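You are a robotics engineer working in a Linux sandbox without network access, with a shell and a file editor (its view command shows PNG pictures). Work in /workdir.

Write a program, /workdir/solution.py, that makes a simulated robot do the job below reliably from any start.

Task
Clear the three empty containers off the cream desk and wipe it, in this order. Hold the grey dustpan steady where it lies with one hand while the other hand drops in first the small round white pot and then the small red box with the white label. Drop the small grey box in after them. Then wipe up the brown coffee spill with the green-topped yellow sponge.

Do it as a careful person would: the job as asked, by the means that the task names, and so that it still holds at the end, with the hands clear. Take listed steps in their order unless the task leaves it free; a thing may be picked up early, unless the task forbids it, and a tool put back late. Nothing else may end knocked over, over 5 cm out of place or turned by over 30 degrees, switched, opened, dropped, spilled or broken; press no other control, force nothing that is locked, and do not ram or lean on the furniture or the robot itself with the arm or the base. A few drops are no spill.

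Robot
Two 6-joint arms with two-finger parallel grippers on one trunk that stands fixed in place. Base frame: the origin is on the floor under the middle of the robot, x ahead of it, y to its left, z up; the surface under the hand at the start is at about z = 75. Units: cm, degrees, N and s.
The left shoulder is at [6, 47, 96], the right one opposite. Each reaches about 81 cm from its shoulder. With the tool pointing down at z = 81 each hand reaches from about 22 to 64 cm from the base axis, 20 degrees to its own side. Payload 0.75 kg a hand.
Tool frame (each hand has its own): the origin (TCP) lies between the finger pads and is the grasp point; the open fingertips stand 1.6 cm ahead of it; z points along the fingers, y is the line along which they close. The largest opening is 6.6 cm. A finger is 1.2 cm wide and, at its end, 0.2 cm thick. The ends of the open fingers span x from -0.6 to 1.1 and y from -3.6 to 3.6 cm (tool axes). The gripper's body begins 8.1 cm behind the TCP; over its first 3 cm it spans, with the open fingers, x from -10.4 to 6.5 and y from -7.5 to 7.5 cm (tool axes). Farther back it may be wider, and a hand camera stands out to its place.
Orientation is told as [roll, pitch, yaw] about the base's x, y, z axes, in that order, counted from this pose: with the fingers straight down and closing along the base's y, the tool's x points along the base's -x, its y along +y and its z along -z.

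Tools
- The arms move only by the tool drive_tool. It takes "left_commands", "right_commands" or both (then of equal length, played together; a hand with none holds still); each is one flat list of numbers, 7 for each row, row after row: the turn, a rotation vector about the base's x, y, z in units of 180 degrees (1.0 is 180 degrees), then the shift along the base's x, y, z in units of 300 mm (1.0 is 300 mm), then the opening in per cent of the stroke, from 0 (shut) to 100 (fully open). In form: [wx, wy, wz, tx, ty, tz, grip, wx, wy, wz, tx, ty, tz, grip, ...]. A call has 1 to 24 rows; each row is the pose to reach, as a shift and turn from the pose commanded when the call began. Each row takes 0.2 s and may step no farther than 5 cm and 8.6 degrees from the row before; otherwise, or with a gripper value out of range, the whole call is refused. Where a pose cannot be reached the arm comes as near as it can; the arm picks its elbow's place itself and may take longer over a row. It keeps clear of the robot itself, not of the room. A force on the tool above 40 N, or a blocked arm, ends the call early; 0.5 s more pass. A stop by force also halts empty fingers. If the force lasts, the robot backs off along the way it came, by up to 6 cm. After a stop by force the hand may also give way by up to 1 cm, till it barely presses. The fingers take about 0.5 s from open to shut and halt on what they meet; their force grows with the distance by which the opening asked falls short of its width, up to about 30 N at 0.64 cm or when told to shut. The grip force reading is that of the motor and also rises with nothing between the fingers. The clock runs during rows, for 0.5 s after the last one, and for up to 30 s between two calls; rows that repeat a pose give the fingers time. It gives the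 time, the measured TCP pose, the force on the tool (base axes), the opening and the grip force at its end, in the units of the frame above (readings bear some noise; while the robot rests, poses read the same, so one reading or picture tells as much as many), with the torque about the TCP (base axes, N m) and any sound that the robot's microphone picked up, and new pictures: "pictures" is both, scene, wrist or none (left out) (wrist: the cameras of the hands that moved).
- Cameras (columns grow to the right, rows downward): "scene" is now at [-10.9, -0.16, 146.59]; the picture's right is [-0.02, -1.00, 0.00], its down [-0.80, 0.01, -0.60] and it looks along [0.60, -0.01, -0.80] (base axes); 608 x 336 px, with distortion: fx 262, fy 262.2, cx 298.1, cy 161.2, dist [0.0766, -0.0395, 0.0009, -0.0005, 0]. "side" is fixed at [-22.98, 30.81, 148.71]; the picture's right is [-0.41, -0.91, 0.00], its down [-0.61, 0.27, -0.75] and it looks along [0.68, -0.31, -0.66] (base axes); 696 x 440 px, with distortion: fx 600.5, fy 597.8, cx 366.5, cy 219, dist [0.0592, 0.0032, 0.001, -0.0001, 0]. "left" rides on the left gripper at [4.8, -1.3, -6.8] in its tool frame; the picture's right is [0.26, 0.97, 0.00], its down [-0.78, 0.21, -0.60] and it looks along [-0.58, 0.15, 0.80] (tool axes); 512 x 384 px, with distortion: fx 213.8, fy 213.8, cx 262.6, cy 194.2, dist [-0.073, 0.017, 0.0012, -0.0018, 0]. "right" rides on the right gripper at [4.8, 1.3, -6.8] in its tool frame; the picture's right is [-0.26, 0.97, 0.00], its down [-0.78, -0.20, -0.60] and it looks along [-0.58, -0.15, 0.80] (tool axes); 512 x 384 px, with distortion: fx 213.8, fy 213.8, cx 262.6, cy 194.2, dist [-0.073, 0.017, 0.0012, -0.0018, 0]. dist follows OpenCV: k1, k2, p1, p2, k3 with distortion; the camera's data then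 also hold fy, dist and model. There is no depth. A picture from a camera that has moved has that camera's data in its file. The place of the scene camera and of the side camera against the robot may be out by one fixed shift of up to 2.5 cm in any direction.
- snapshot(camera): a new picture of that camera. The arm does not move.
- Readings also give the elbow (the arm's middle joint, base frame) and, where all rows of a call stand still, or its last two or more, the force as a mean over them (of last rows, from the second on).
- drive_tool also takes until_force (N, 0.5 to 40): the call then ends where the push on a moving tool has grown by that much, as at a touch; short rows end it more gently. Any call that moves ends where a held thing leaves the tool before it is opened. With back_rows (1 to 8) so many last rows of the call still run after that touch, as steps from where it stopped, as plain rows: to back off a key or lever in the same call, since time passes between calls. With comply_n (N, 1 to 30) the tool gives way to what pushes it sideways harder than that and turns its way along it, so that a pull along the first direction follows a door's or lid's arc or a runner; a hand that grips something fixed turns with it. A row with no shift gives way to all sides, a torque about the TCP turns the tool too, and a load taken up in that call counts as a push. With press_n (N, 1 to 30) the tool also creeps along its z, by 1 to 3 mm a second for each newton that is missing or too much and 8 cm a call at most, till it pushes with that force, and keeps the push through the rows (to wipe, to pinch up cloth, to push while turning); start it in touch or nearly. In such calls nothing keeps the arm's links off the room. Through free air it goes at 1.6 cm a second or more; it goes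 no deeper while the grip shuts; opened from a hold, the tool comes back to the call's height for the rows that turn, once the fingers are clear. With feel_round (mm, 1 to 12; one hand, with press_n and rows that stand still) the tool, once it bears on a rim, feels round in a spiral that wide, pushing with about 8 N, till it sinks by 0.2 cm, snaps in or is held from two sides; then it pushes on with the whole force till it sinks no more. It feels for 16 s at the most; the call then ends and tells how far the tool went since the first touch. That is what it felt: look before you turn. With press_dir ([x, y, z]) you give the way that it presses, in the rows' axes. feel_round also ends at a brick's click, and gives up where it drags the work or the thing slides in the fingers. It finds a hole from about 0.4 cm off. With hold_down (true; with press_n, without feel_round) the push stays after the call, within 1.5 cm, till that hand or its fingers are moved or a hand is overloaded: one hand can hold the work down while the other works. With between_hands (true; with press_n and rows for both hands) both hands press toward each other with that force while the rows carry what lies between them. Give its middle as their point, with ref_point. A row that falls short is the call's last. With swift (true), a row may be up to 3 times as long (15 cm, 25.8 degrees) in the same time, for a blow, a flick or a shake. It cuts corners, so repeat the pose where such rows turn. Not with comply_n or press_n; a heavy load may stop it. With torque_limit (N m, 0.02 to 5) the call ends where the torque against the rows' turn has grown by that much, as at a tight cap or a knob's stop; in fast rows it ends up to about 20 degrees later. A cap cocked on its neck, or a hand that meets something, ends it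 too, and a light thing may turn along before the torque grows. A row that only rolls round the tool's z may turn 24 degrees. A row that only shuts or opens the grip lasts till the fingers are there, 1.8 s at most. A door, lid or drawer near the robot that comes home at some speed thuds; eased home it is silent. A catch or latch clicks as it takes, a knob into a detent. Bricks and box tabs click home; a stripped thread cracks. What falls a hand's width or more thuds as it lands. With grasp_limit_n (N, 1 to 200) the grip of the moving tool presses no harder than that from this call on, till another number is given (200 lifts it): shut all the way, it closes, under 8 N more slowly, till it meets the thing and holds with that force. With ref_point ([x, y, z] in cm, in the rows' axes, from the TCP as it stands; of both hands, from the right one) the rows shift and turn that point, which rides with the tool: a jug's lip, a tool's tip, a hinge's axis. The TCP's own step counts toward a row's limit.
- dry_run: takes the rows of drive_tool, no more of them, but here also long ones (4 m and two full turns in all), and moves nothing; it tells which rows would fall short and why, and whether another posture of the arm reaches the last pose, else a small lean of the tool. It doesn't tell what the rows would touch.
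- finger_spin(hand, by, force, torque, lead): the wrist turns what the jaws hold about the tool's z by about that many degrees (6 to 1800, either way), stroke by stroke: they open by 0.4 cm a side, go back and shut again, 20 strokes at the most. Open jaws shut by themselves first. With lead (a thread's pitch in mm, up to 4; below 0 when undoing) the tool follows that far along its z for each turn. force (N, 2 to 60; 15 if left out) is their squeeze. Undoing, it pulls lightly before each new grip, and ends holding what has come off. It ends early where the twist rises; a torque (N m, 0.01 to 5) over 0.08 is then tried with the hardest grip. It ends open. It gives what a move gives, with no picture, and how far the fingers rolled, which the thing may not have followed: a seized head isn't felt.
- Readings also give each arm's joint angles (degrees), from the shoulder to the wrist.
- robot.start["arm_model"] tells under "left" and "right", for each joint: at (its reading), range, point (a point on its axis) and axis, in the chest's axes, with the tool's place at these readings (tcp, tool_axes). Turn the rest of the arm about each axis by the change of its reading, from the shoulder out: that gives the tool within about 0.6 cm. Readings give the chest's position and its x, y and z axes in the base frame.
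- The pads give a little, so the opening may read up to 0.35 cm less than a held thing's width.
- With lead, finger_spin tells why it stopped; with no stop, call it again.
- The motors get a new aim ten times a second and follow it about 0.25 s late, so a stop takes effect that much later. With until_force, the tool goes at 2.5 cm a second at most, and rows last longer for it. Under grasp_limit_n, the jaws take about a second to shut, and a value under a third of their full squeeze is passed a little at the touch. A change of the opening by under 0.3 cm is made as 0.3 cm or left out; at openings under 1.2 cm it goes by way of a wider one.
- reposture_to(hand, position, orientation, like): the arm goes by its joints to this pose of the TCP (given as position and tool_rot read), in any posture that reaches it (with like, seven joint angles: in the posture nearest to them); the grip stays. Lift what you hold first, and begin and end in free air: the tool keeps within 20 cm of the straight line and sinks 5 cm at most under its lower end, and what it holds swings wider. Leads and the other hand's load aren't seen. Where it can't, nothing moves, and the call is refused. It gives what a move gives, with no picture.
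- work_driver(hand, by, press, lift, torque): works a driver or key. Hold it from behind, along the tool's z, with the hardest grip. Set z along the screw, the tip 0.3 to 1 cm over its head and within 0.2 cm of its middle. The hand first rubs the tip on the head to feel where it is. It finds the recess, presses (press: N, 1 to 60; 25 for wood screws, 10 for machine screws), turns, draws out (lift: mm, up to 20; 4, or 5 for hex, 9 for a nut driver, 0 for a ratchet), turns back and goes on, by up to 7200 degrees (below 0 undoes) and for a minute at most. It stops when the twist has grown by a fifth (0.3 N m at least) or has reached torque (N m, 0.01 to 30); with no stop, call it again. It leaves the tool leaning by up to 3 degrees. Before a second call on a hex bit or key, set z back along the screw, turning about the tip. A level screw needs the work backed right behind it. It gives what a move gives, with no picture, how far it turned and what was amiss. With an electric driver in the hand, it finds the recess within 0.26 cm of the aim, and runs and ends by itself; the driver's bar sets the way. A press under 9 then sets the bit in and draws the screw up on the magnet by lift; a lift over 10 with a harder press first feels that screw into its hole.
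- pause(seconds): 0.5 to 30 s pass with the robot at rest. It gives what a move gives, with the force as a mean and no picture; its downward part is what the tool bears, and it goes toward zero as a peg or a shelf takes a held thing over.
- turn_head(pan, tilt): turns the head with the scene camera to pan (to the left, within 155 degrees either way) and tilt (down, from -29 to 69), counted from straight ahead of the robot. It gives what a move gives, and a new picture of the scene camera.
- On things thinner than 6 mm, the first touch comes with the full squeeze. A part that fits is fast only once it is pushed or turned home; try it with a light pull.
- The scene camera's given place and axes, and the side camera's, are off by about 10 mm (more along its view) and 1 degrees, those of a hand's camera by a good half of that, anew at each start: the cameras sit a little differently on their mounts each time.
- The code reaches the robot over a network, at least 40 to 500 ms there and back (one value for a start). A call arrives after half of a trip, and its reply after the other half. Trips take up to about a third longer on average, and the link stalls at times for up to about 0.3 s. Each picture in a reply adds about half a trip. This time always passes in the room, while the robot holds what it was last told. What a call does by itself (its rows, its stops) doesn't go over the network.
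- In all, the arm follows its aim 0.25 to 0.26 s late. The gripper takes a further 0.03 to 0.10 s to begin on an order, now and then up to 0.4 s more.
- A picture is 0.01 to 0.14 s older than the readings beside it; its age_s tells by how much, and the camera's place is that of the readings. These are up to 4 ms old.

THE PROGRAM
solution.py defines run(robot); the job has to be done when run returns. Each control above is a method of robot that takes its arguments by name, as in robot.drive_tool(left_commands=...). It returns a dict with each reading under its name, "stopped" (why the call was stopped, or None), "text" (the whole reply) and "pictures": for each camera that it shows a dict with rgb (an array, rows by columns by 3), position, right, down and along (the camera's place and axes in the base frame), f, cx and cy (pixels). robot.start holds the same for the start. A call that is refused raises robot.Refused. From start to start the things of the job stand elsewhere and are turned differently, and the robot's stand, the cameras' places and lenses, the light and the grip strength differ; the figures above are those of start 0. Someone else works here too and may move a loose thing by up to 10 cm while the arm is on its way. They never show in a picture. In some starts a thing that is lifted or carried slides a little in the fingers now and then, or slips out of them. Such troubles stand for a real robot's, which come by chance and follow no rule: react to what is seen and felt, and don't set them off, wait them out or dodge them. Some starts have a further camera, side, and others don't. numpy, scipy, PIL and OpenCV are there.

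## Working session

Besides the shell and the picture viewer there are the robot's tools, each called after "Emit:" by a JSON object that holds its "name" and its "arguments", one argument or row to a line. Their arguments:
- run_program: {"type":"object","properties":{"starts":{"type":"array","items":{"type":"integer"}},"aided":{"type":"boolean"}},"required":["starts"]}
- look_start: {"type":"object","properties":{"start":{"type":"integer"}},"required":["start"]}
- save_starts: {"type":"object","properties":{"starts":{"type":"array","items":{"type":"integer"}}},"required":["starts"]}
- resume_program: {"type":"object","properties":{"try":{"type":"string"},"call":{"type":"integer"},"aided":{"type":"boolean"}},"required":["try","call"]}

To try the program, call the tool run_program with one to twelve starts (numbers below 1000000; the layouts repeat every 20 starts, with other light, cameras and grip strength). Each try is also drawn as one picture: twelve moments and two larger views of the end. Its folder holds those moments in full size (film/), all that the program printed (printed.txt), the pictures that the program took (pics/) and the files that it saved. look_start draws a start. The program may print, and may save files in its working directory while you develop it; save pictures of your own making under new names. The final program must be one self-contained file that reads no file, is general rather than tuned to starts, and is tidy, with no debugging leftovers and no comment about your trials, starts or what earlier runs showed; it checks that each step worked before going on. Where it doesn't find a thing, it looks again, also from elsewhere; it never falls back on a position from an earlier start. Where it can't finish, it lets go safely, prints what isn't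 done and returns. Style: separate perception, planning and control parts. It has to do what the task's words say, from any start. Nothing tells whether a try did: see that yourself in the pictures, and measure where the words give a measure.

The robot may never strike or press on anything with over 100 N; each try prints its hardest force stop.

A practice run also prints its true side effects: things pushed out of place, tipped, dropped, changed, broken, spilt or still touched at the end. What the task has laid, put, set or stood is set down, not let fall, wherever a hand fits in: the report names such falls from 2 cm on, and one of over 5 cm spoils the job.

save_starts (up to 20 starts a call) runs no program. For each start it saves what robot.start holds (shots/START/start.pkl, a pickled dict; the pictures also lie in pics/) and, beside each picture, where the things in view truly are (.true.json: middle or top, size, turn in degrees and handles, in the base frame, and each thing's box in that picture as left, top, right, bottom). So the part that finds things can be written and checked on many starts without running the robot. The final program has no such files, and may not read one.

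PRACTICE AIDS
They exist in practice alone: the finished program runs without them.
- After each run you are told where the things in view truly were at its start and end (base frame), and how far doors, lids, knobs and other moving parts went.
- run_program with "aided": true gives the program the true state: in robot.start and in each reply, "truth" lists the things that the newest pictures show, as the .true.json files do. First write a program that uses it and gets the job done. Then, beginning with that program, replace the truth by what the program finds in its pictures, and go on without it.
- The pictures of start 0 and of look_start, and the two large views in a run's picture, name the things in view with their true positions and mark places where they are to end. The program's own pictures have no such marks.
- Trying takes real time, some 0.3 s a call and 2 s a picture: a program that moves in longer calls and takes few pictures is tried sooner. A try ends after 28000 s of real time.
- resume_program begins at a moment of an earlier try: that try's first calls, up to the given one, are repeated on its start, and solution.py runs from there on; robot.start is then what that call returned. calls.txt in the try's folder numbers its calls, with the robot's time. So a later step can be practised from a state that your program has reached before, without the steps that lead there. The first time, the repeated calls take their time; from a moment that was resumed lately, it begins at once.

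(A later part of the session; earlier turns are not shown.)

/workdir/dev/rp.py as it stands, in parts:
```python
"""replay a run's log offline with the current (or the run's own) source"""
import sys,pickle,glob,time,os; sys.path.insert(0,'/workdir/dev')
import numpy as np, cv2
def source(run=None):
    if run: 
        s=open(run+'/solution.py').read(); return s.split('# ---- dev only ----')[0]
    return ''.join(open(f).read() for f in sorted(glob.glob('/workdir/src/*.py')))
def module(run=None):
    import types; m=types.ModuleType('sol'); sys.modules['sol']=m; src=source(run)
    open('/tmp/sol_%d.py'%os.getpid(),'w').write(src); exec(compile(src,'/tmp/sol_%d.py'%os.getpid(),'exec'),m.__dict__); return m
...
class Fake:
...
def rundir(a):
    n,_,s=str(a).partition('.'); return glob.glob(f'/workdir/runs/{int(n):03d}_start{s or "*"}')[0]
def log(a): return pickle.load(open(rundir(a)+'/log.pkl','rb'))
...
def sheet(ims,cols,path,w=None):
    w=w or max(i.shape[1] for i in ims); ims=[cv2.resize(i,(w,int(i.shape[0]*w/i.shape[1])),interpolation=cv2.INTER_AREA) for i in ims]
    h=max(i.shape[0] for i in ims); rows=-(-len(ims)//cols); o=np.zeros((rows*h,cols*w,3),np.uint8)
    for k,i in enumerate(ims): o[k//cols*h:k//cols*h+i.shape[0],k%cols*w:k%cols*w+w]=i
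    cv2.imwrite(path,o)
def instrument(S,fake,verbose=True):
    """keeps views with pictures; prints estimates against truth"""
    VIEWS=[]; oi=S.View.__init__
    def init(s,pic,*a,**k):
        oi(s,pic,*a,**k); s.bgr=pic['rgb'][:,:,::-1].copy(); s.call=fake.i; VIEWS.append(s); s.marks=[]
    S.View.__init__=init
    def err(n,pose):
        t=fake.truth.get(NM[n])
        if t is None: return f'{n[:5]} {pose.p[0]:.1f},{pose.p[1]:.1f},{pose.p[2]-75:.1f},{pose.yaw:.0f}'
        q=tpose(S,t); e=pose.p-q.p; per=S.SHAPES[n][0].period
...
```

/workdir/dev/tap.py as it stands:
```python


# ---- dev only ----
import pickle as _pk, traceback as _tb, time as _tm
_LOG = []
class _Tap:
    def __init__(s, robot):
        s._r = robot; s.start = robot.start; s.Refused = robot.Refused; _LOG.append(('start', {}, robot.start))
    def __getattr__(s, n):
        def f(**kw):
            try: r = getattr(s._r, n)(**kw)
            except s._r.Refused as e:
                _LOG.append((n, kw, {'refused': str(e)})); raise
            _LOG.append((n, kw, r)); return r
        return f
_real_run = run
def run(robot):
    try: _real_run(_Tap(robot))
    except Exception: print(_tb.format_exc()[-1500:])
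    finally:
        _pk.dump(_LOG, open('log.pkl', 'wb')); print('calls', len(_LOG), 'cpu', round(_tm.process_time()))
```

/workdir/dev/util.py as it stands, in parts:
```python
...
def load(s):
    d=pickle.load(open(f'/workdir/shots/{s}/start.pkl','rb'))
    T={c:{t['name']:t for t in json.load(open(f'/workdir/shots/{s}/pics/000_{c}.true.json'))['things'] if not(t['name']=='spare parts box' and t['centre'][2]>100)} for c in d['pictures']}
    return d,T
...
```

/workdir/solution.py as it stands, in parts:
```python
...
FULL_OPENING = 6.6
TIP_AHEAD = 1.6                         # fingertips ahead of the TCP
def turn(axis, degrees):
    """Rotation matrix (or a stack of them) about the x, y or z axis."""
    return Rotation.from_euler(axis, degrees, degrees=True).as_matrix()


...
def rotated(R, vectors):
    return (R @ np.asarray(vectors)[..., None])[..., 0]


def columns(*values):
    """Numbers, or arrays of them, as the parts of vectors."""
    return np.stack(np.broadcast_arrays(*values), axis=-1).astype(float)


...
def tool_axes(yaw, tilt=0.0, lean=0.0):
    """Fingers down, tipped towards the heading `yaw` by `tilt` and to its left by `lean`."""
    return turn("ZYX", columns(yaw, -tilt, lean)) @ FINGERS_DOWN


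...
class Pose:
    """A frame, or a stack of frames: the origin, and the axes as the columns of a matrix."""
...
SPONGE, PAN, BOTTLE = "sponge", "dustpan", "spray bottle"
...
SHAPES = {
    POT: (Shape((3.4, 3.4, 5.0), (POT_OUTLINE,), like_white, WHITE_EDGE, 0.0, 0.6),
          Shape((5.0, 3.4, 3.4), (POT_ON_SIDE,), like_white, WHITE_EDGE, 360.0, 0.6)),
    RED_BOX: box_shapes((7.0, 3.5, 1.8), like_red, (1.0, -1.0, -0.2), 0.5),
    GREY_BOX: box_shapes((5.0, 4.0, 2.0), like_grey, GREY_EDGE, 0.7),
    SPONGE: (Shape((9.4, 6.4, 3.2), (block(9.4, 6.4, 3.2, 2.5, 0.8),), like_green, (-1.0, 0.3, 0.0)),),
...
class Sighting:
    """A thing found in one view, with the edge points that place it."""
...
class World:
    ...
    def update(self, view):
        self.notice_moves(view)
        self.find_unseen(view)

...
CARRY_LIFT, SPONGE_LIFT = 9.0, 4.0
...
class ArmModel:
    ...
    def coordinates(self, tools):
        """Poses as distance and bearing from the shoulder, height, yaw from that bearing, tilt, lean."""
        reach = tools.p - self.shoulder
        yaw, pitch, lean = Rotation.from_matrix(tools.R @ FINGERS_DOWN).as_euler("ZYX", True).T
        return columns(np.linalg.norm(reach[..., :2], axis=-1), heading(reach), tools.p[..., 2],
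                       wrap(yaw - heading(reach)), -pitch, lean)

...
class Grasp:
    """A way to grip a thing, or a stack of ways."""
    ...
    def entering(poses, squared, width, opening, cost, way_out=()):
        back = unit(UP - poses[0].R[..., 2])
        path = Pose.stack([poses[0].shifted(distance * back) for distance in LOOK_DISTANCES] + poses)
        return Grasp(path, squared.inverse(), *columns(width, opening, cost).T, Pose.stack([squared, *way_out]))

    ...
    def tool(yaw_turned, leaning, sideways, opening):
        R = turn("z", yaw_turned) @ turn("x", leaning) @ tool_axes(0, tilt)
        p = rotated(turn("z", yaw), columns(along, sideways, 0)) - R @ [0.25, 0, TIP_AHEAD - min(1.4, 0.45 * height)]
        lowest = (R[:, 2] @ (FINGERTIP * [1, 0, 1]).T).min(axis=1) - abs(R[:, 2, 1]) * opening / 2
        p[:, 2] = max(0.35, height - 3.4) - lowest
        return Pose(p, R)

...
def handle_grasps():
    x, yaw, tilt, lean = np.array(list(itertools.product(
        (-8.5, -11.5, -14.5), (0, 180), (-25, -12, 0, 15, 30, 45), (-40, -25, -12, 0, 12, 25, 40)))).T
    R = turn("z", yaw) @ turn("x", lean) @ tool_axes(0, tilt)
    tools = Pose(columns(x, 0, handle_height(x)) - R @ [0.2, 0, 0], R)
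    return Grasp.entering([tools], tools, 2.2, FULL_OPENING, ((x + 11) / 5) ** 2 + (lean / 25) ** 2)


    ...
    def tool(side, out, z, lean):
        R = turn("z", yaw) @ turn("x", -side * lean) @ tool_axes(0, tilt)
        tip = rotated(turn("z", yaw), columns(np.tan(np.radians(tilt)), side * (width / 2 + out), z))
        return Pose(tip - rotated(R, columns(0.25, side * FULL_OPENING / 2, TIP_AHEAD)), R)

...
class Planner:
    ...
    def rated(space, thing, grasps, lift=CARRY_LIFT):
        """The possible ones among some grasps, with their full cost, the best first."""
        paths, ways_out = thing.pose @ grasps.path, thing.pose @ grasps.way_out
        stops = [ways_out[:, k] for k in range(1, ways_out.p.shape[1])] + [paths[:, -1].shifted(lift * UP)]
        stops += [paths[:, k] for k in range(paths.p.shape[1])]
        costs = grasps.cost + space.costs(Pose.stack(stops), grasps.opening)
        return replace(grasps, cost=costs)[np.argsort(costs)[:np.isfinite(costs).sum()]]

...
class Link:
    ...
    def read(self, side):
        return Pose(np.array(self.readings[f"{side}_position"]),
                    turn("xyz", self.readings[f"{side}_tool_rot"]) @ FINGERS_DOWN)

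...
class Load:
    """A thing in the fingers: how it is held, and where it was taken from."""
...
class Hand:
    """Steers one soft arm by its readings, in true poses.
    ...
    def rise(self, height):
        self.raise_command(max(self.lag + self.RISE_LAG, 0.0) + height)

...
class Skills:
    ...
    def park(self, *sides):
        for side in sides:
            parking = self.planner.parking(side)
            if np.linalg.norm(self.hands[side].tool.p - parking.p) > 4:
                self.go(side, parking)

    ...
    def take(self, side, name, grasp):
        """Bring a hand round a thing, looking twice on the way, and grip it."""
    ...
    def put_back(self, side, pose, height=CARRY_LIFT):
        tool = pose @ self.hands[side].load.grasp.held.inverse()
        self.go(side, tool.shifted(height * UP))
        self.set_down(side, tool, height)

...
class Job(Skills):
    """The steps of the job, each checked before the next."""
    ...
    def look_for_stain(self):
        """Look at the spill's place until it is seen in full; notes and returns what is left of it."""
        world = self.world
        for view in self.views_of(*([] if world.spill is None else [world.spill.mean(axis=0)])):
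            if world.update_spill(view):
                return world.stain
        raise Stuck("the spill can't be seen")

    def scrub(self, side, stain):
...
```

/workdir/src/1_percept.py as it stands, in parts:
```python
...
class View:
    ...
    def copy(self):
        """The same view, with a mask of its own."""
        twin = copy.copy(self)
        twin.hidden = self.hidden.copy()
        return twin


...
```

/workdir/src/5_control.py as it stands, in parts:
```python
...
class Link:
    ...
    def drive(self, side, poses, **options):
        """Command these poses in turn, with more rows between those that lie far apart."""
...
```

```bash
cd /workdir && cat > dev/mkres.py <<'EOF'
"""python dev/mkres.py RUN CALL EXPERIMENT.py : solution.py that takes up RUN's state after CALL and runs experiment(job)"""
import sys,base64; sys.path.insert(0,'/workdir/dev')
from rp import *
a,n,exp=sys.argv[1],int(sys.argv[2]),sys.argv[3]
cache=f'/tmp/state_{a}_{n}.pkl'
if not os.path.exists(cache):
    S=module(rundir(a)); fake=Fake(log(a)[:n+1]); jobs=[]; oi=S.Job.__init__
    def init(s,r): oi(s,r); jobs.append(s)
    S.Job.__init__=init
    try: S.run(fake)
    except End as e: print('END',e)
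    j=jobs[0]; w=j.world; P=lambda p:(p.p,p.R)
    st=dict(start={k:v for k,v in j.link.robot.start.items() if k not in('pictures','truth')},readings={k:v for k,v in j.link.readings.items() if k not in('pictures','truth')},
      errors=j.calibration.errors,mounts={k:P(v) for k,v in j.calibration.mounts.items()},told={k:P(v) for k,v in j.link.told.items()},opening=j.link.told_opening,
      things={k:(S.SHAPES[k].index(t.shape),P(t.pose)) for k,t in w.things.items()},world={k:getattr(w,k) for k in('unseen','tumbled','cleared','corner','spill','stain')},
      loads={k:(h.load.name,P(h.load.grasp.held),float(h.load.grasp.width),P(h.load.origin)) for k,h in j.hands.items() if h.load})
    pickle.dump(st,open(cache,'wb'))
blob=base64.b64encode(open(cache,'rb').read()).decode()
code=f'''

import pickle as _p, base64 as _b
def restore(robot):
    st=_p.loads(_b.b64decode("{blob}"))
    robot.start=st['start']; j=Job(robot); j.link.readings.update(st['readings']); j.calibration.errors=st['errors']
    j.calibration.mounts={{k:Pose(*v) for k,v in st['mounts'].items()}}; j.link.told={{k:Pose(*v) for k,v in st['told'].items()}}; j.link.told_opening=st['opening']
    j.world.things={{k:Sighting(k,SHAPES[k][i],Pose(*p),None) for k,(i,p) in st['things'].items()}}; vars(j.world).update(st['world'])
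    for k,(n,h,w,o) in st['loads'].items():
        g=handle_grasps()[0]; j.hands[k].load=Load(n,replace(g,held=Pose(*h),width=w),Pose(*o))
    return j
def run(robot):
    experiment(restore(robot))
'''
open('/workdir/solution.py','w').write(source()+code+open(exp).read()+open('/workdir/dev/tap.py').read())
import py_compile; py_compile.compile('/workdir/solution.py')
EOF
cat > dev/x1.py <<'EOF'

def corner_grasps(shape, deep=2.3, tipz=0.7):
    length, width, height = shape.size
    corner, flip, tilt = np.array(list(itertools.product(range(4), (0, 180), (0, 8, 16, 25)))).T
    signs = np.array([(1, 1), (-1, 1), (-1, -1), (1, -1)])[corner]
    inward = 45.0 + 90 * corner + 180
    R = tool_axes(inward + flip, tilt)
    tip = np.c_[signs * [4.8, 3.3], np.full(len(corner), tipz)] + rotated(turn("z", inward), columns(deep, 0, 0))
    tools = Pose(tip - R @ [0.25, 0, TIP_AHEAD], R)
    return Grasp.entering([tools], tools, 5.5, FULL_OPENING, tilt / 20 + flip / 90)

def shot(j, title, cam='left'):
    r = j.link.robot.snapshot(camera=cam); h = j.hands['left']
    t = [t for t in r.get('truth', []) if t['name'] == 'sponge']
    print(len(_LOG) - 1, title, 'op', h.opening, j.link.readings['left_grip_force'], 'tool', h.tool.p.round(1), t and (t[0]['centre'], [c[2] for c in t[0]['corners']], t[0]['top_z']))

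def experiment(j):
    side = 'left'; hand = j.hands[side]; sp = j.world.things[SPONGE]
    space = j.planner.space(side, j.hands['right'].tool, (SPONGE,))
    gs = j.planner.rated(space, sp, corner_grasps(sp.shape), SPONGE_LIFT); g = gs[0]
    print(gs.cost[:6].round(1), j.arms[side].coordinates(sp.pose @ g.path[-1]).round(), g.path[-1].p.round(1))
    Hand.SPONGE_SQUEEZE = 2.4
    hand.check_grip = lambda: None
    og = hand.grip
    def grip(load):
        shot(j, 'before grip'); og(load); shot(j, 'gripped')
    hand.grip = grip
    j.take(side, SPONGE, g); home = hand.load.origin
    hand.rise(SPONGE_LIFT); shot(j, 'lifted')
    j.scrub(side, j.world.stain); shot(j, 'scrubbed')
    ow = hand.let_go
    def let_go():
        shot(j, 'down'); ow(); shot(j, 'open')
    hand.let_go = let_go
    j.put_back(side, home, SPONGE_LIFT + 1); shot(j, 'left it')
    j.park(side); print('stain', j.look_for_stain())
EOF
python dev/mkres.py 12.1 119 dev/x1.py
```

```text
END log ends
```

Emit:
{"name": "resume_program", "arguments": {
  "try": "012_start1",
  "call": 119,
  "aided": true
}}

```text
start 1: the program ran to its end; ended at 227 s after 21 calls; force stops 0; side effects: sponge is still touched; picture: runs/013_start1/film.png
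truly, at the start (base frame, cm): dustpan middle [33.8, -19.6, 78.2], turned 47.0 degrees; tablet pot middle [58.3, 11.1, 77.5], turned 70.0 degrees; spare parts box middle [33.2, 10.7, 75.9], turned -99.0 degrees; washer box middle [65.7, 13.7, 76.0], turned -36.0 degrees; sponge middle [55.0, 20.4, 76.6]; alcohol spray bottle trigger middle [44.7, 35.5, 94.5], turned to -0.0 degrees (shut 0.0, open 20.0); alcohol spray bottle middle [45.2, 38.5, 87.0], turned 80.0 degrees; degasser power switch middle [40.0, 49.9, 104.9], turned to -7.0 degrees (shut -7.0, open 7.0); short stack detector power switch middle [40.0, 49.0, 91.8], turned to -7.0 degrees (shut -7.0, open 7.0); short stack detector zero key middle [40.3, 53.0, 93.6], slid to -0.0 (shut 0.0, open 0.3); short stack detector lamp key middle [40.3, 53.0, 91.4], slid to -0.0 (shut 0.0, open 0.3); short stack pump power switch middle [40.0, 49.0, 78.2], turned to -7.0 degrees (shut -7.0, open 7.0); short stack pump test key middle [40.3, 53.0, 80.0], slid to -0.0 (shut 0.0, open 0.3); short stack pump run key middle [40.3, 53.0, 77.8], slid to -0.0 (shut 0.0, open 0.3); printer power switch middle [71.1, 4.5, 119.8], turned to 7.0 degrees (shut -7.0, open 7.0)
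truly, at the end (base frame, cm): dustpan middle [33.5, -19.8, 78.2], turned 48.0 degrees; tablet pot middle [37.7, -12.5, 77.9], turned 42.0 degrees; spare parts box middle [31.1, -13.7, 76.3], turned -53.0 degrees; washer box middle [40.2, -16.2, 76.4], turned -65.0 degrees; sponge middle [41.1, 22.1, 76.6]; alcohol spray bottle middle [45.2, 38.5, 87.0], turned 80.0 degrees; alcohol spray bottle trigger middle [44.7, 35.5, 94.5], turned to -0.0 degrees (shut 0.0, open 20.0); short stack pump power switch middle [40.0, 49.0, 78.2], turned to -7.0 degrees (shut -7.0, open 7.0); short stack detector power switch middle [40.0, 49.0, 91.8], turned to -7.0 degrees (shut -7.0, open 7.0); desk drawer middle [50.3, 0.5, 61.0], slid to 0.0 (shut 0.0, open 30.0); short stack detector lamp key middle [40.3, 53.0, 91.4], slid to -0.0 (shut 0.0, open 0.3); short stack detector zero key middle [40.3, 53.0, 93.6], slid to -0.0 (shut 0.0, open 0.3); computer power key middle [55.9, -44.5, 85.0], slid to -0.0 (shut 0.0, open 0.3)
truly, parts that move: alcohol spray bottle trigger turns from 0 (shut) to 20 (open) degrees: -0 at the start, -0 to -0 on the way, -0 at the end; degasser power switch turns from -7 (shut) to 7 (open) degrees: -7 at the start, -7 to -7 on the way, -7 at the end; short stack detector power switch turns from -7 (shut) to 7 (open) degrees: -7 at the start, -7 to -7 on the way, -7 at the end; short stack detector zero key slides from 0 (shut) to 3 (open) mm: -0 at the start, -0 to -0 on the way, -0 at the end; short stack detector lamp key slides from 0 (shut) to 3 (open) mm: -0 at the start, -0 to -0 on the way, -0 at the end; short stack pump power switch turns from -7 (shut) to 7 (open) degrees: -7 at the start, -7 to -7 on the way, -7 at the end; short stack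 pump test key slides from 0 (shut) to 3 (open) mm: -0 at the start, -0 to -0 on the way, -0 at the end; short stack pump run key slides from 0 (shut) to 3 (open) mm: -0 at the start, -0 to -0 on the way, -0 at the end
[0.4 0.7 0.8 1.  1.5 2.2] [ 53. -27.  77. -42.  -0.   0.] [ 3.  -1.5  2.3]
12 before grip op 6.51 0.1 tool [53.4 23.4 77.7] ([55.1, 20.4, 76.6], [77.9, 75.3, 75.3, 76.7], 78.2)
14 gripped op 2.49 6.9 tool [53.5 23.2 77.6] ([55.1, 20.5, 76.7], [76.1, 75.5, 75.6, 78.0], 78.8)
16 lifted op 2.46 6.0 tool [52.9 23.6 81.7] ([54.5, 20.9, 79.8], [78.3, 80.2, 81.6, 79.1], 82.8)
Traceback (most recent call last):
  File "solution.py", line 2040, in run
    try: _real_run(_Tap(robot))
         ~~~~~~~~~^^^^^^^^^^^^^
  File "solution.py", line 1986, in run
    experiment(restore(robot))
    ~~~~~~~~~~^^^^^^^^^^^^^^^^
  File "solution.py", line 2016, in experiment
    j.scrub(side, j.world.stain); shot(j, 'scrubbed')
    ~~~~~~~^^^^^^^^^^^^^^^^^^^^^
  File "solution.py", line 1940, in scrub
    hand.follow(lane[0], (there + back) * (self.STROKES // 2))
    ~~~~~~~~~~~^^^^^^^^^^^^^^^^^^^^^^^^^^^^^^^^^^^^^^^^^^^^^^^
  File "solution.py", line 1548, in follow
    self.link.drive(self.side, [Pose(told.p + goal.p - start.p, goal.R @ start.R.T @ told.R) for goal in goals])
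    ~~~~~~~~~~~~~~~^^^^^^^^^^^^^^^^^^^^^^^^^^^^^^^^^^^^^^^^^^^^^^^^^^^^^^^^^^^^^^^^^^^^^^^^^^^^^^^^^^^^^^^^^^^^^
  File "solution.py", line 1479, in drive
    self._call(side, rows[first:first + self.ROWS_PER_CALL], options)
    ~~~~~~~~~~^^^^^^^^^^^^^^^^^^^^^^^^^^^^^^^^^^^^^^^^^^^^^^^^^^^^^^^
  File "solution.py", line 1495, in _call
    raise Setback(reply["stopped"])
<run_path>.Setback: stopped in row 4 (left hand): the held thing left the tool; the commanded pose is now the measured one

calls 22 cpu 1
```

```bash
cd /workdir && cat > dev/pics.py <<'EOF'
import sys; sys.path.insert(0,'/workdir/dev')
from rp import *
a=sys.argv[1]; lo,hi=(int(sys.argv[2]),int(sys.argv[3])) if len(sys.argv)>3 else (0,9999)
ims=[]
for i,(n,kw,r) in enumerate(log(a)):
    if lo<=i<=hi and i:
        for c,p in (r.get('pictures') or {}).items():
            im=p['rgb'][:,:,::-1].copy(); cv2.putText(im,f'{i} {c}',(4,16),0,.55,(0,255,255),2); ims.append(im)
sheet(ims[:16],4,'/workdir/view/a.png',400); print(len(ims))
EOF
python dev/pics.py 13; python dev/calls.py 13
```

```text
5
[0.4 0.7 0.8 1.  1.5 2.2] [ 53. -27.  77. -42.  -0.   0.] [ 3.  -1.5  2.3]
  1 l n15 t  201 at  53.0  22.7  87.21 lag -0.14 -0.19 -0.18 F  -22   11   -2 op 6.51 g0  
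  3 l n 1 t  203 at  53.3  22.8  85.24 lag -0.01 -0.33  0.46 F    5   -4    5 op 6.51 g0  
  4 l n 1 t  204 at  53.2  23.2  83.48 lag -0.03 -0.12  0.54 F    5   -2    6 op 6.51 g0  
  5 l n 1 t  205 at  53.1  23.1  82.14 lag -0.10 -0.02  0.48 F    3   -1    5 op 6.51 g0  
  6 l n 1 t  206 at  53.1  23.0  81.61 lag -0.14  0.06  0.19 F    6   -3    4 op 6.51 g0  
  8 l n 1 t  207 at  53.0  23.1  80.58 lag -0.16  0.08  0.58 F    5   -3    5 op 6.51 g0  
  9 l n 1 t  208 at  52.9  23.1  78.65 lag -0.33  0.15  0.25 F   -9    6    4 op 6.51 g0  
 10 l n 1 t  209 at  52.9  23.1  77.74 lag -0.48  0.20  0.20 F  -11    7    3 op 6.51 g0  
 11 l n 1 t  210 at  53.1  23.0  77.53 lag -0.44  0.21  0.25 F   -8    5    4 op 6.51 g0  
Traceback (most recent call last):
  File "/workdir/dev/calls.py", line 12, in <module>
    try: S.run(fake)
         ~~~~~^^^^^^
  File "/tmp/sol_3694.py", line 1986, in run
    experiment(restore(robot))
    ~~~~~~~~~~^^^^^^^^^^^^^^^^
  File "/tmp/sol_3694.py", line 2014, in experiment
    j.take(side, SPONGE, g); home = hand.load.origin
    ~~~~~~^^^^^^^^^^^^^^^^^
  File "/tmp/sol_3694.py", line 1711, in take
    hand.grip(Load(name, grasp, pose))
    ~~~~~~~~~^^^^^^^^^^^^^^^^^^^^^^^^^
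  File "/tmp/sol_3694.py", line 2012, in grip
    shot(j, 'before grip'); og(load); shot(j, 'gripped')
    ~~~~^^^^^^^^^^^^^^^^^^
  File "/tmp/sol_3694.py", line 2001, in shot
    print(len(_LOG) - 1, title, 'op', h.opening, j.link.readings['left_grip_force'], 'tool', h.tool.p.round(1), t and (t[0]['centre'], [c[2] for c in t[0]['corners']], t[0]['top_z']))
              ^^^^
NameError: name '_LOG' is not defined
```

View /workdir/view/a.png

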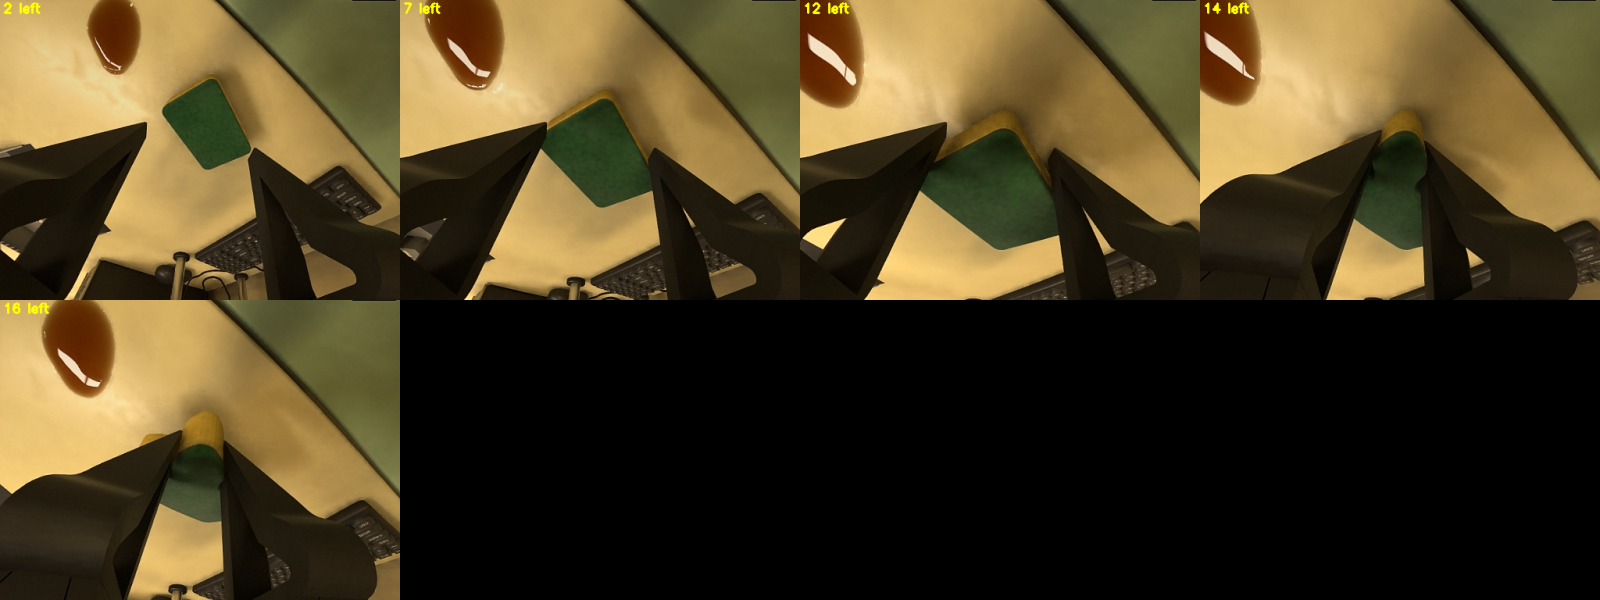

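```bash
cd /workdir && cat > dev/raw.py <<'EOF'
import sys; sys.path.insert(0,'/workdir/dev')
from rp import *
a=sys.argv[1]; lo,hi=(int(sys.argv[2]),int(sys.argv[3])) if len(sys.argv)>3 else (0,9999)
for i,(n,kw,r) in enumerate(log(a)):
    if lo<=i<=hi and i and n=='drive_tool' and 'refused' not in r:
        s='left' if 'left_commands' in kw else 'right'; c=np.array(kw[s+'_commands']).reshape(-1,7)
        t=[t for t in r.get('truth',[]) if t['name']=='sponge']
        print(i,s[0],len(c),'cmd',(c[-1,3:6]*30).round(1),round(c[-1,6]*.066,1),'at',r[s+'_position'],'F',np.round(r[s+'_force']).astype(int),'op',r[s+'_opening'],r[s+'_grip_force'],(r['stopped'] or '')[:60],t[0]['centre'] if t else '')
EOF
python dev/raw.py 13 11 22; python - <<'EOF'
import sys; sys.path.insert(0,'/workdir/dev')
from rp import *
print(log('13')[-1][2]['text'][:700])
EOF
```

```text
11 l 1 cmd [ 0.1 -0.1 -0.3] 6.6 at [53.07, 23.04, 77.53] F [-8  5  4] op 6.51 0.1  [55.1, 20.4, 76.6]
13 l 3 cmd [0. 0. 0.] 2.4 at [53.17, 22.92, 77.5] F [-12   6   4] op 2.49 6.9  [55.1, 20.5, 76.7]
15 l 4 cmd [0.  0.  6.5] 2.4 at [52.58, 23.3, 81.62] F [-3  1 -8] op 2.46 6.0  [54.5, 20.9, 79.8]
17 l 10 cmd [-19.5  -4.2  -1.5] 2.4 at [33.8, 18.96, 81.63] F [ 12 -11  -4] op 2.46 5.6  [36.4, 17.5, 79.9]
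18 l 1 cmd [ 0.2 -0.3 -2.1] 2.4 at [34.28, 18.3, 81.03] F [ 3 -2  6] op 2.46 5.3  [37.0, 16.8, 79.4]
19 l 1 cmd [-0.2  0.4 -2.7] 2.4 at [33.96, 18.68, 78.22] F [0 0 5] op 2.46 6.3  [36.8, 17.2, 77.0]
20 l 1 cmd [ 0.1 -0.  -1.1] 2.4 at [33.8, 18.86, 77.22] F [-9  9  9] op 2.46 5.3  [36.6, 17.4, 76.6]
21 l 24 cmd [6.6 8.6 0. ] 2.4 at [37.97, 23.47, 77.02] F [-2  1  1] op 2.52 4.6 stopped in row 4 (left hand): the held thing left the tool;  [41.1, 22.1, 76.6]
t: 226.7
left_position: [37.97, 23.47, 77.02]
left_tool_rot: [2.7, 2.7, -35.8]
left_force: [-1.8, 0.8, 0.8]
left_torque: [-0.22, -0.13, 0.0]
left_opening: 2.52
left_grip_force: 4.6
left_joint angles: [37.7, 30.2, 0.0, 106.9, -3.6, 45.7, 4.4]
left_elbow: [22.0, 34.61, 118.92]
right_position: [24.41, -34.65, 114.03]
right_tool_rot: [3.7, -2.6, 32.5]
right_force: [-1.1, -0.6, -0.2]
right_torque: [0.03, 0.01, 0.02]
right_opening: 6.6
right_grip_force: 0.1
right_joint angles: [30.4, -25.6, 0.0, 99.5, 3.9, 103.6, -1.2]
right_elbow: [-0.48, -50.8, 125.61]
left joints allow a turn about the tool's z of: [180.0, -170.0]
chest position: [-0.03, 0.02, 96.0]
chest axes: [[1.0, 0.0, 0.0001], [0.0, 1.0, 0
```

View /workdir/runs/013_start1/film.png

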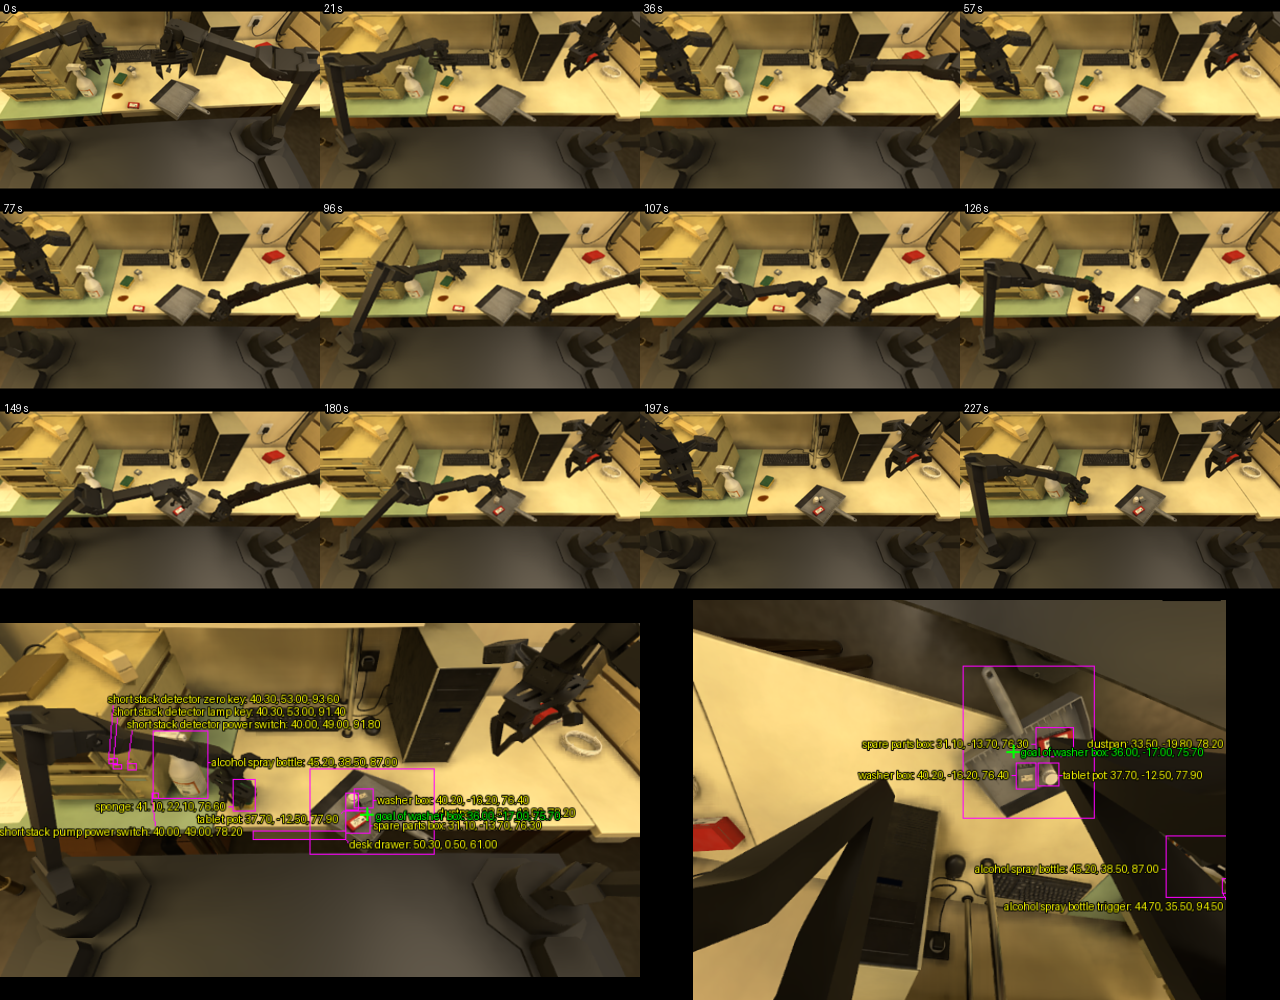

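```bash
cd /workdir && cat > dev/x1.py <<'EOF'

def corner_grasps(shape, deep=2.5, tipz=0.7):
    length, width, height = shape.size
    corner, flip, tilt = np.array(list(itertools.product(range(4), (0, 180), (0, 8, 16, 25)))).T
    signs = np.array([(1, 1), (-1, 1), (-1, -1), (1, -1)])[corner]
    inward = 45.0 + 90 * corner + 180
    R = tool_axes(inward + flip, tilt)
    tip = np.c_[signs * [4.8, 3.3], np.full(len(corner), tipz)] + rotated(turn("z", inward), columns(deep, 0, 0))
    tools = Pose(tip - R @ [0.25, 0, TIP_AHEAD], R)
    return Grasp.entering([tools], tools, 5.5, FULL_OPENING, tilt / 20 + flip / 90)

def shot(j, title, cam='left'):
    r = j.link.robot.snapshot(camera=cam); h = j.hands['left']
    t = [t for t in r.get('truth', []) if t['name'] == 'sponge']
    print(title, 'op', h.opening, j.link.readings['left_grip_force'], 'rel', t and (h.tool.inward(t[0]['centre']).round(1), t[0]['centre'], [c[2] for c in t[0]['corners']], t[0]['top_z']))

def experiment(j):
    side = 'left'; hand = j.hands[side]; sp = j.world.things[SPONGE]
    oc = j.link._call
    def call(side, rows, options):
        try: oc(side, rows, options)
        except Setback as e:
            print(e)
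            if 'left the tool' not in str(e): raise
            j.link.drive(side, [rows[-1]])
    j.link._call = call
    space = j.planner.space(side, j.hands['right'].tool, (SPONGE,))
    gs = j.planner.rated(space, sp, corner_grasps(sp.shape), SPONGE_LIFT); g = gs[0]
    Hand.SPONGE_SQUEEZE = 1.7
    hand.check_grip = lambda: shot(j, 'check')
    j.take(side, SPONGE, g); home = hand.load.origin
    hand.rise(SPONGE_LIFT)
    j.scrub(side, j.world.stain)
    j.put_back(side, home, SPONGE_LIFT + 1); shot(j, 'left it')
    hand.check_grip = lambda: None
    j.park(side); print('stain', j.look_for_stain())
EOF
python dev/mkres.py 12.1 119 dev/x1.py
```

```text
(no output)
```

Emit:
{"name": "resume_program", "arguments": {
  "try": "012_start1",
  "call": 119,
  "aided": true
}}

```text
start 1: the program ran to its end; ended at 282 s after 55 calls; force stops 0; side effects: none; picture: runs/014_start1/film.png
truly, at the start (base frame, cm): dustpan middle [33.8, -19.6, 78.2], turned 47.0 degrees; tablet pot middle [58.3, 11.1, 77.5], turned 70.0 degrees; spare parts box middle [33.2, 10.7, 75.9], turned -99.0 degrees; washer box middle [65.7, 13.7, 76.0], turned -36.0 degrees; sponge middle [55.0, 20.4, 76.6]; alcohol spray bottle trigger middle [44.7, 35.5, 94.5], turned to -0.0 degrees (shut 0.0, open 20.0); alcohol spray bottle middle [45.2, 38.5, 87.0], turned 80.0 degrees; degasser power switch middle [40.0, 49.9, 104.9], turned to -7.0 degrees (shut -7.0, open 7.0); short stack detector power switch middle [40.0, 49.0, 91.8], turned to -7.0 degrees (shut -7.0, open 7.0); short stack detector zero key middle [40.3, 53.0, 93.6], slid to -0.0 (shut 0.0, open 0.3); short stack detector lamp key middle [40.3, 53.0, 91.4], slid to -0.0 (shut 0.0, open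 0.3); short stack pump power switch middle [40.0, 49.0, 78.2], turned to -7.0 degrees (shut -7.0, open 7.0); short stack pump test key middle [40.3, 53.0, 80.0], slid to -0.0 (shut 0.0, open 0.3); short stack pump run key middle [40.3, 53.0, 77.8], slid to -0.0 (shut 0.0, open 0.3); printer power switch middle [71.1, 4.5, 119.8], turned to 7.0 degrees (shut -7.0, open 7.0)
truly, at the end (base frame, cm): dustpan middle [33.5, -19.8, 78.2], turned 48.0 degrees; tablet pot middle [37.7, -12.5, 77.9], turned 42.0 degrees; spare parts box middle [31.1, -13.7, 76.3], turned -53.0 degrees; washer box middle [40.2, -16.2, 76.4], turned -65.0 degrees; sponge middle [55.4, 19.4, 76.6]; alcohol spray bottle trigger middle [44.7, 35.5, 94.5], turned to -0.0 degrees (shut 0.0, open 20.0); short stack detector power switch middle [40.0, 49.0, 91.8], turned to -7.0 degrees (shut -7.0, open 7.0); short stack detector zero key middle [40.3, 53.0, 93.6], slid to -0.0 (shut 0.0, open 0.3); alcohol spray bottle middle [45.2, 38.5, 87.0], turned 80.0 degrees; computer power key middle [55.9, -44.5, 85.0], slid to -0.0 (shut 0.0, open 0.3)
truly, parts that move: alcohol spray bottle trigger turns from 0 (shut) to 20 (open) degrees: -0 at the start, -0 to -0 on the way, -0 at the end; degasser power switch turns from -7 (shut) to 7 (open) degrees: -7 at the start, -7 to -7 on the way, -7 at the end; short stack detector power switch turns from -7 (shut) to 7 (open) degrees: -7 at the start, -7 to -7 on the way, -7 at the end; short stack detector zero key slides from 0 (shut) to 3 (open) mm: -0 at the start, -0 to -0 on the way, -0 at the end; short stack detector lamp key slides from 0 (shut) to 3 (open) mm: -0 at the start, -0 to -0 on the way, -0 at the end; short stack pump power switch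 turns from -7 (shut) to 7 (open) degrees: -7 at the start, -7 to -7 on the way, -7 at the end; short stack pump test key slides from 0 (shut) to 3 (open) mm: -0 at the start, -0 to -0 on the way, -0 at the end; short stack pump run key slides from 0 (shut) to 3 (open) mm: -0 at the start, -0 to -0 on the way, -0 at the end
check op 6.51 0.1 rel (array([-2.9,  0.9, 10.7]), [55.0, 20.4, 76.6], [75.3, 75.3, 75.3, 76.7], 78.2)
check op 2.28 8.5 rel (array([-3.2,  0.4,  0.6]), [55.0, 20.3, 76.7], [75.9, 75.5, 75.7, 77.9], 78.7)
check op 1.89 8.3 rel (array([-2.9,  0.4,  1.6]), [36.6, 17.3, 80.0], [79.6, 78.8, 80.2, 81.7], 82.9)
check op 1.86 7.4 rel (array([-3.2,  0.4,  1. ]), [36.7, 17.6, 81.0], [81.1, 79.9, 80.7, 80.6], 83.4)
check op 1.86 7.2 rel (array([-3.3,  0.4,  1.2]), [37.5, 16.3, 81.5], [81.7, 80.4, 81.1, 81.1], 83.8)
check op 1.8 6.2 rel (array([-3.7,  0.4,  1. ]), [37.5, 16.6, 80.9], [81.1, 79.9, 80.3, 80.0], 83.1)
check op 1.8 5.6 rel (array([-3.7,  0.5,  1. ]), [38.5, 15.5, 81.6], [82.1, 80.5, 80.8, 80.8], 83.6)
check op 1.8 6.2 rel (array([-3.7,  0.4,  0.9]), [38.6, 15.7, 81.0], [81.4, 80.1, 80.3, 80.0], 83.0)
check op 1.8 5.6 rel (array([-4.2,  0.6,  1. ]), [55.0, 19.5, 82.6], [81.5, 81.8, 81.9, 83.2], 84.6)
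check op 1.8 4.9 rel (array([-4.1,  0.6,  0.7]), [55.3, 19.6, 76.7], [75.7, 75.5, 75.7, 77.9], 78.5)
left it op 6.6 0.0 rel (array([-4.6,  1. ,  9.6]), [55.4, 19.4, 76.6], [77.9, 77.9, 77.9, 77.9], 78.2)
stain None
calls 56 cpu 1
```

```bash
cd /workdir; python dev/pics.py 14; python dev/raw.py 14 10 99
```

```text
14
10 l 1 cmd [-0.2  0.1 -1.9] 6.6 at [53.07, 22.79, 78.7] F [ 5 -2  6] op 6.51 0.1  [55.0, 20.4, 76.6]
11 l 1 cmd [ 0.  0. -1.] 6.6 at [52.83, 22.91, 77.61] F [-6  4  5] op 6.51 0.1  [55.0, 20.3, 76.6]
12 l 1 cmd [ 0.3 -0.1 -0.2] 6.6 at [53.01, 22.9, 77.28] F [-14   7   4] op 6.51 0.2  [55.0, 20.3, 76.6]
13 l 3 cmd [0. 0. 0.] 1.7 at [53.14, 22.81, 77.2] F [-10   4   3] op 2.28 8.5  [55.1, 20.3, 76.7]
15 l 4 cmd [0.  0.  6.4] 1.7 at [52.59, 23.11, 81.34] F [-2  1 -8] op 1.95 8.3  [54.5, 20.6, 79.8]
16 l 10 cmd [-19.3  -4.2  -1.3] 1.7 at [33.92, 18.82, 81.51] F [ 12 -11  -5] op 1.89 8.3  [36.6, 17.3, 80.0]
18 l 1 cmd [ 0.3 -0.3 -2.1] 1.7 at [34.49, 18.1, 80.99] F [ 3 -2  5] op 1.89 8.7  [37.3, 16.6, 79.7]
19 l 1 cmd [-0.3  0.4 -2.8] 1.7 at [34.07, 18.52, 78.24] F [ 2 -3  6] op 1.89 8.8  [36.9, 17.0, 77.2]
20 l 1 cmd [ 0.1  0.  -1.2] 1.7 at [34.15, 18.56, 77.09] F [ 1 -2  9] op 1.89 7.8  [37.0, 17.0, 76.6]
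21 l 24 cmd [ 6.6  8.6 -0. ] 1.7 at [40.67, 26.64, 76.83] F [-6 -1  8] op 1.89 8.2  [43.9, 25.6, 76.6]
22 l 8 cmd [-6.6 -8.6  0. ] 1.7 at [34.58, 18.9, 76.78] F [1 5 8] op 1.89 8.6  [37.8, 17.6, 76.6]
23 l 4 cmd [0. 0. 7.] 1.7 at [33.79, 19.26, 82.02] F [-2  2 -9] op 1.86 7.4  [36.8, 17.6, 80.9]
25 l 2 cmd [ 0.7 -0.8 -0.9] 1.7 at [34.55, 18.08, 82.56] F [-10   9   2] op 1.86 7.2  [37.5, 16.3, 81.5]
27 l 1 cmd [ 0.4 -0.2 -3.2] 1.7 at [35.23, 17.58, 79.88] F [ 3 -2  5] op 1.86 7.2  [38.3, 15.9, 78.9]
28 l 1 cmd [-0.3  0.3 -1.7] 1.7 at [34.99, 17.77, 78.07] F [ 2 -1  4] op 1.86 8.3  [38.0, 16.1, 77.2]
29 l 1 cmd [-0.1  0.1 -1.1] 1.7 at [34.86, 17.84, 77.13] F [ 3 -3  6] op 1.86 6.9  [38.0, 16.2, 76.7]
30 l 24 cmd [ 6.8  8.8 -0. ] 1.7 at [41.44, 26.44, 76.79] F [-2 -3  5] op 1.86 7.6  [44.9, 25.5, 76.6]
31 l 8 cmd [-6.8 -8.8  0. ] 1.7 at [35.14, 18.31, 76.79] F [5 0 5] op 1.86 7.4  [38.4, 16.8, 76.6]
32 l 4 cmd [0.  0.  6.8] 1.7 at [34.25, 18.58, 81.9] F [-2  2 -9] op 1.8 6.2  [37.4, 16.7, 80.8]
34 l 2 cmd [ 0.8 -0.8 -0.9] 1.7 at [35.19, 17.51, 82.53] F [-10  10   2] op 1.8 5.6  [38.5, 15.5, 81.6]
36 l 1 cmd [ 0.4 -0.4 -3.1] 1.7 at [35.6, 17.23, 79.47] F [-9 10  4] op 1.8 5.6  [39.0, 15.3, 78.5]
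37 l 1 cmd [ 0.  -0.1 -1.3] 1.7 at [35.87, 16.81, 78.31] F [0 1 5] op 1.8 5.1  [39.3, 14.9, 77.4]
38 l 1 cmd [-0.2  0.3 -1.3] 1.7 at [35.8, 16.97, 77.08] F [ 2 -2  7] op 1.8 6.2  [39.2, 15.0, 76.7]
39 l 24 cmd [6.9 9.1 0. ] 1.7 at [42.53, 25.88, 76.93] F [ 4 -5  3] op 1.8 5.5  [46.3, 24.7, 76.6]
40 l 8 cmd [-6.9 -9.1  0. ] 1.7 at [35.95, 17.46, 76.9] F [0 4 4] op 1.8 5.9  [39.5, 15.8, 76.8]
41 l 4 cmd [0.  0.  6.7] 1.7 at [35.34, 17.69, 81.96] F [-1  2 -9] op 1.8 6.2  [38.7, 15.7, 81.0]
43 l 10 cmd [17.2  5.8  0.4] 1.7 at [52.7, 22.87, 83.51] F [-21  10  -1] op 1.8 5.6  [55.0, 19.5, 82.6]
45 l 1 cmd [ 0.4 -0.1 -3.1] 1.7 at [53.41, 22.82, 80.86] F [ 5 -2  4] op 1.8 5.3  [55.8, 19.5, 80.0]
46 l 1 cmd [-0.3 -0.  -1.7] 1.7 at [53.15, 22.91, 79.24] F [ 4 -3  5] op 1.8 5.4  [55.5, 19.6, 78.3]
47 l 1 cmd [-0.1 -0.1 -1.2] 1.7 at [52.84, 23.01, 77.85] F [-7  4  4] op 1.8 5.4  [55.2, 19.7, 77.0]
48 l 1 cmd [ 0.2 -0.2 -0.5] 1.7 at [52.97, 22.87, 77.34] F [-14   8   5] op 1.8 4.9  [55.3, 19.6, 76.7]
50 l 3 cmd [0. 0. 0.] 6.6 at [52.98, 22.79, 77.23] F [-12   7   5] op 6.6 0.1  [55.4, 19.4, 76.6]
51 l 6 cmd [ 0.   0.  11.4] 6.6 at [52.75, 22.87, 86.15] F [-2  2 -8] op 6.6 0.2  [55.4, 19.4, 76.6]
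52 l 3 cmd [0. 0. 0.] 6.6 at [52.83, 22.82, 86.29] F [ 0  1 -8] op 6.6 0.0  [55.4, 19.4, 76.6]
54 l 15 cmd [-35.5   9.8  25.6] 6.6 at [18.13, 32.14, 113.97] F [ 2  0 -9] op 6.6 0.1  [55.4, 19.4, 76.6]
```

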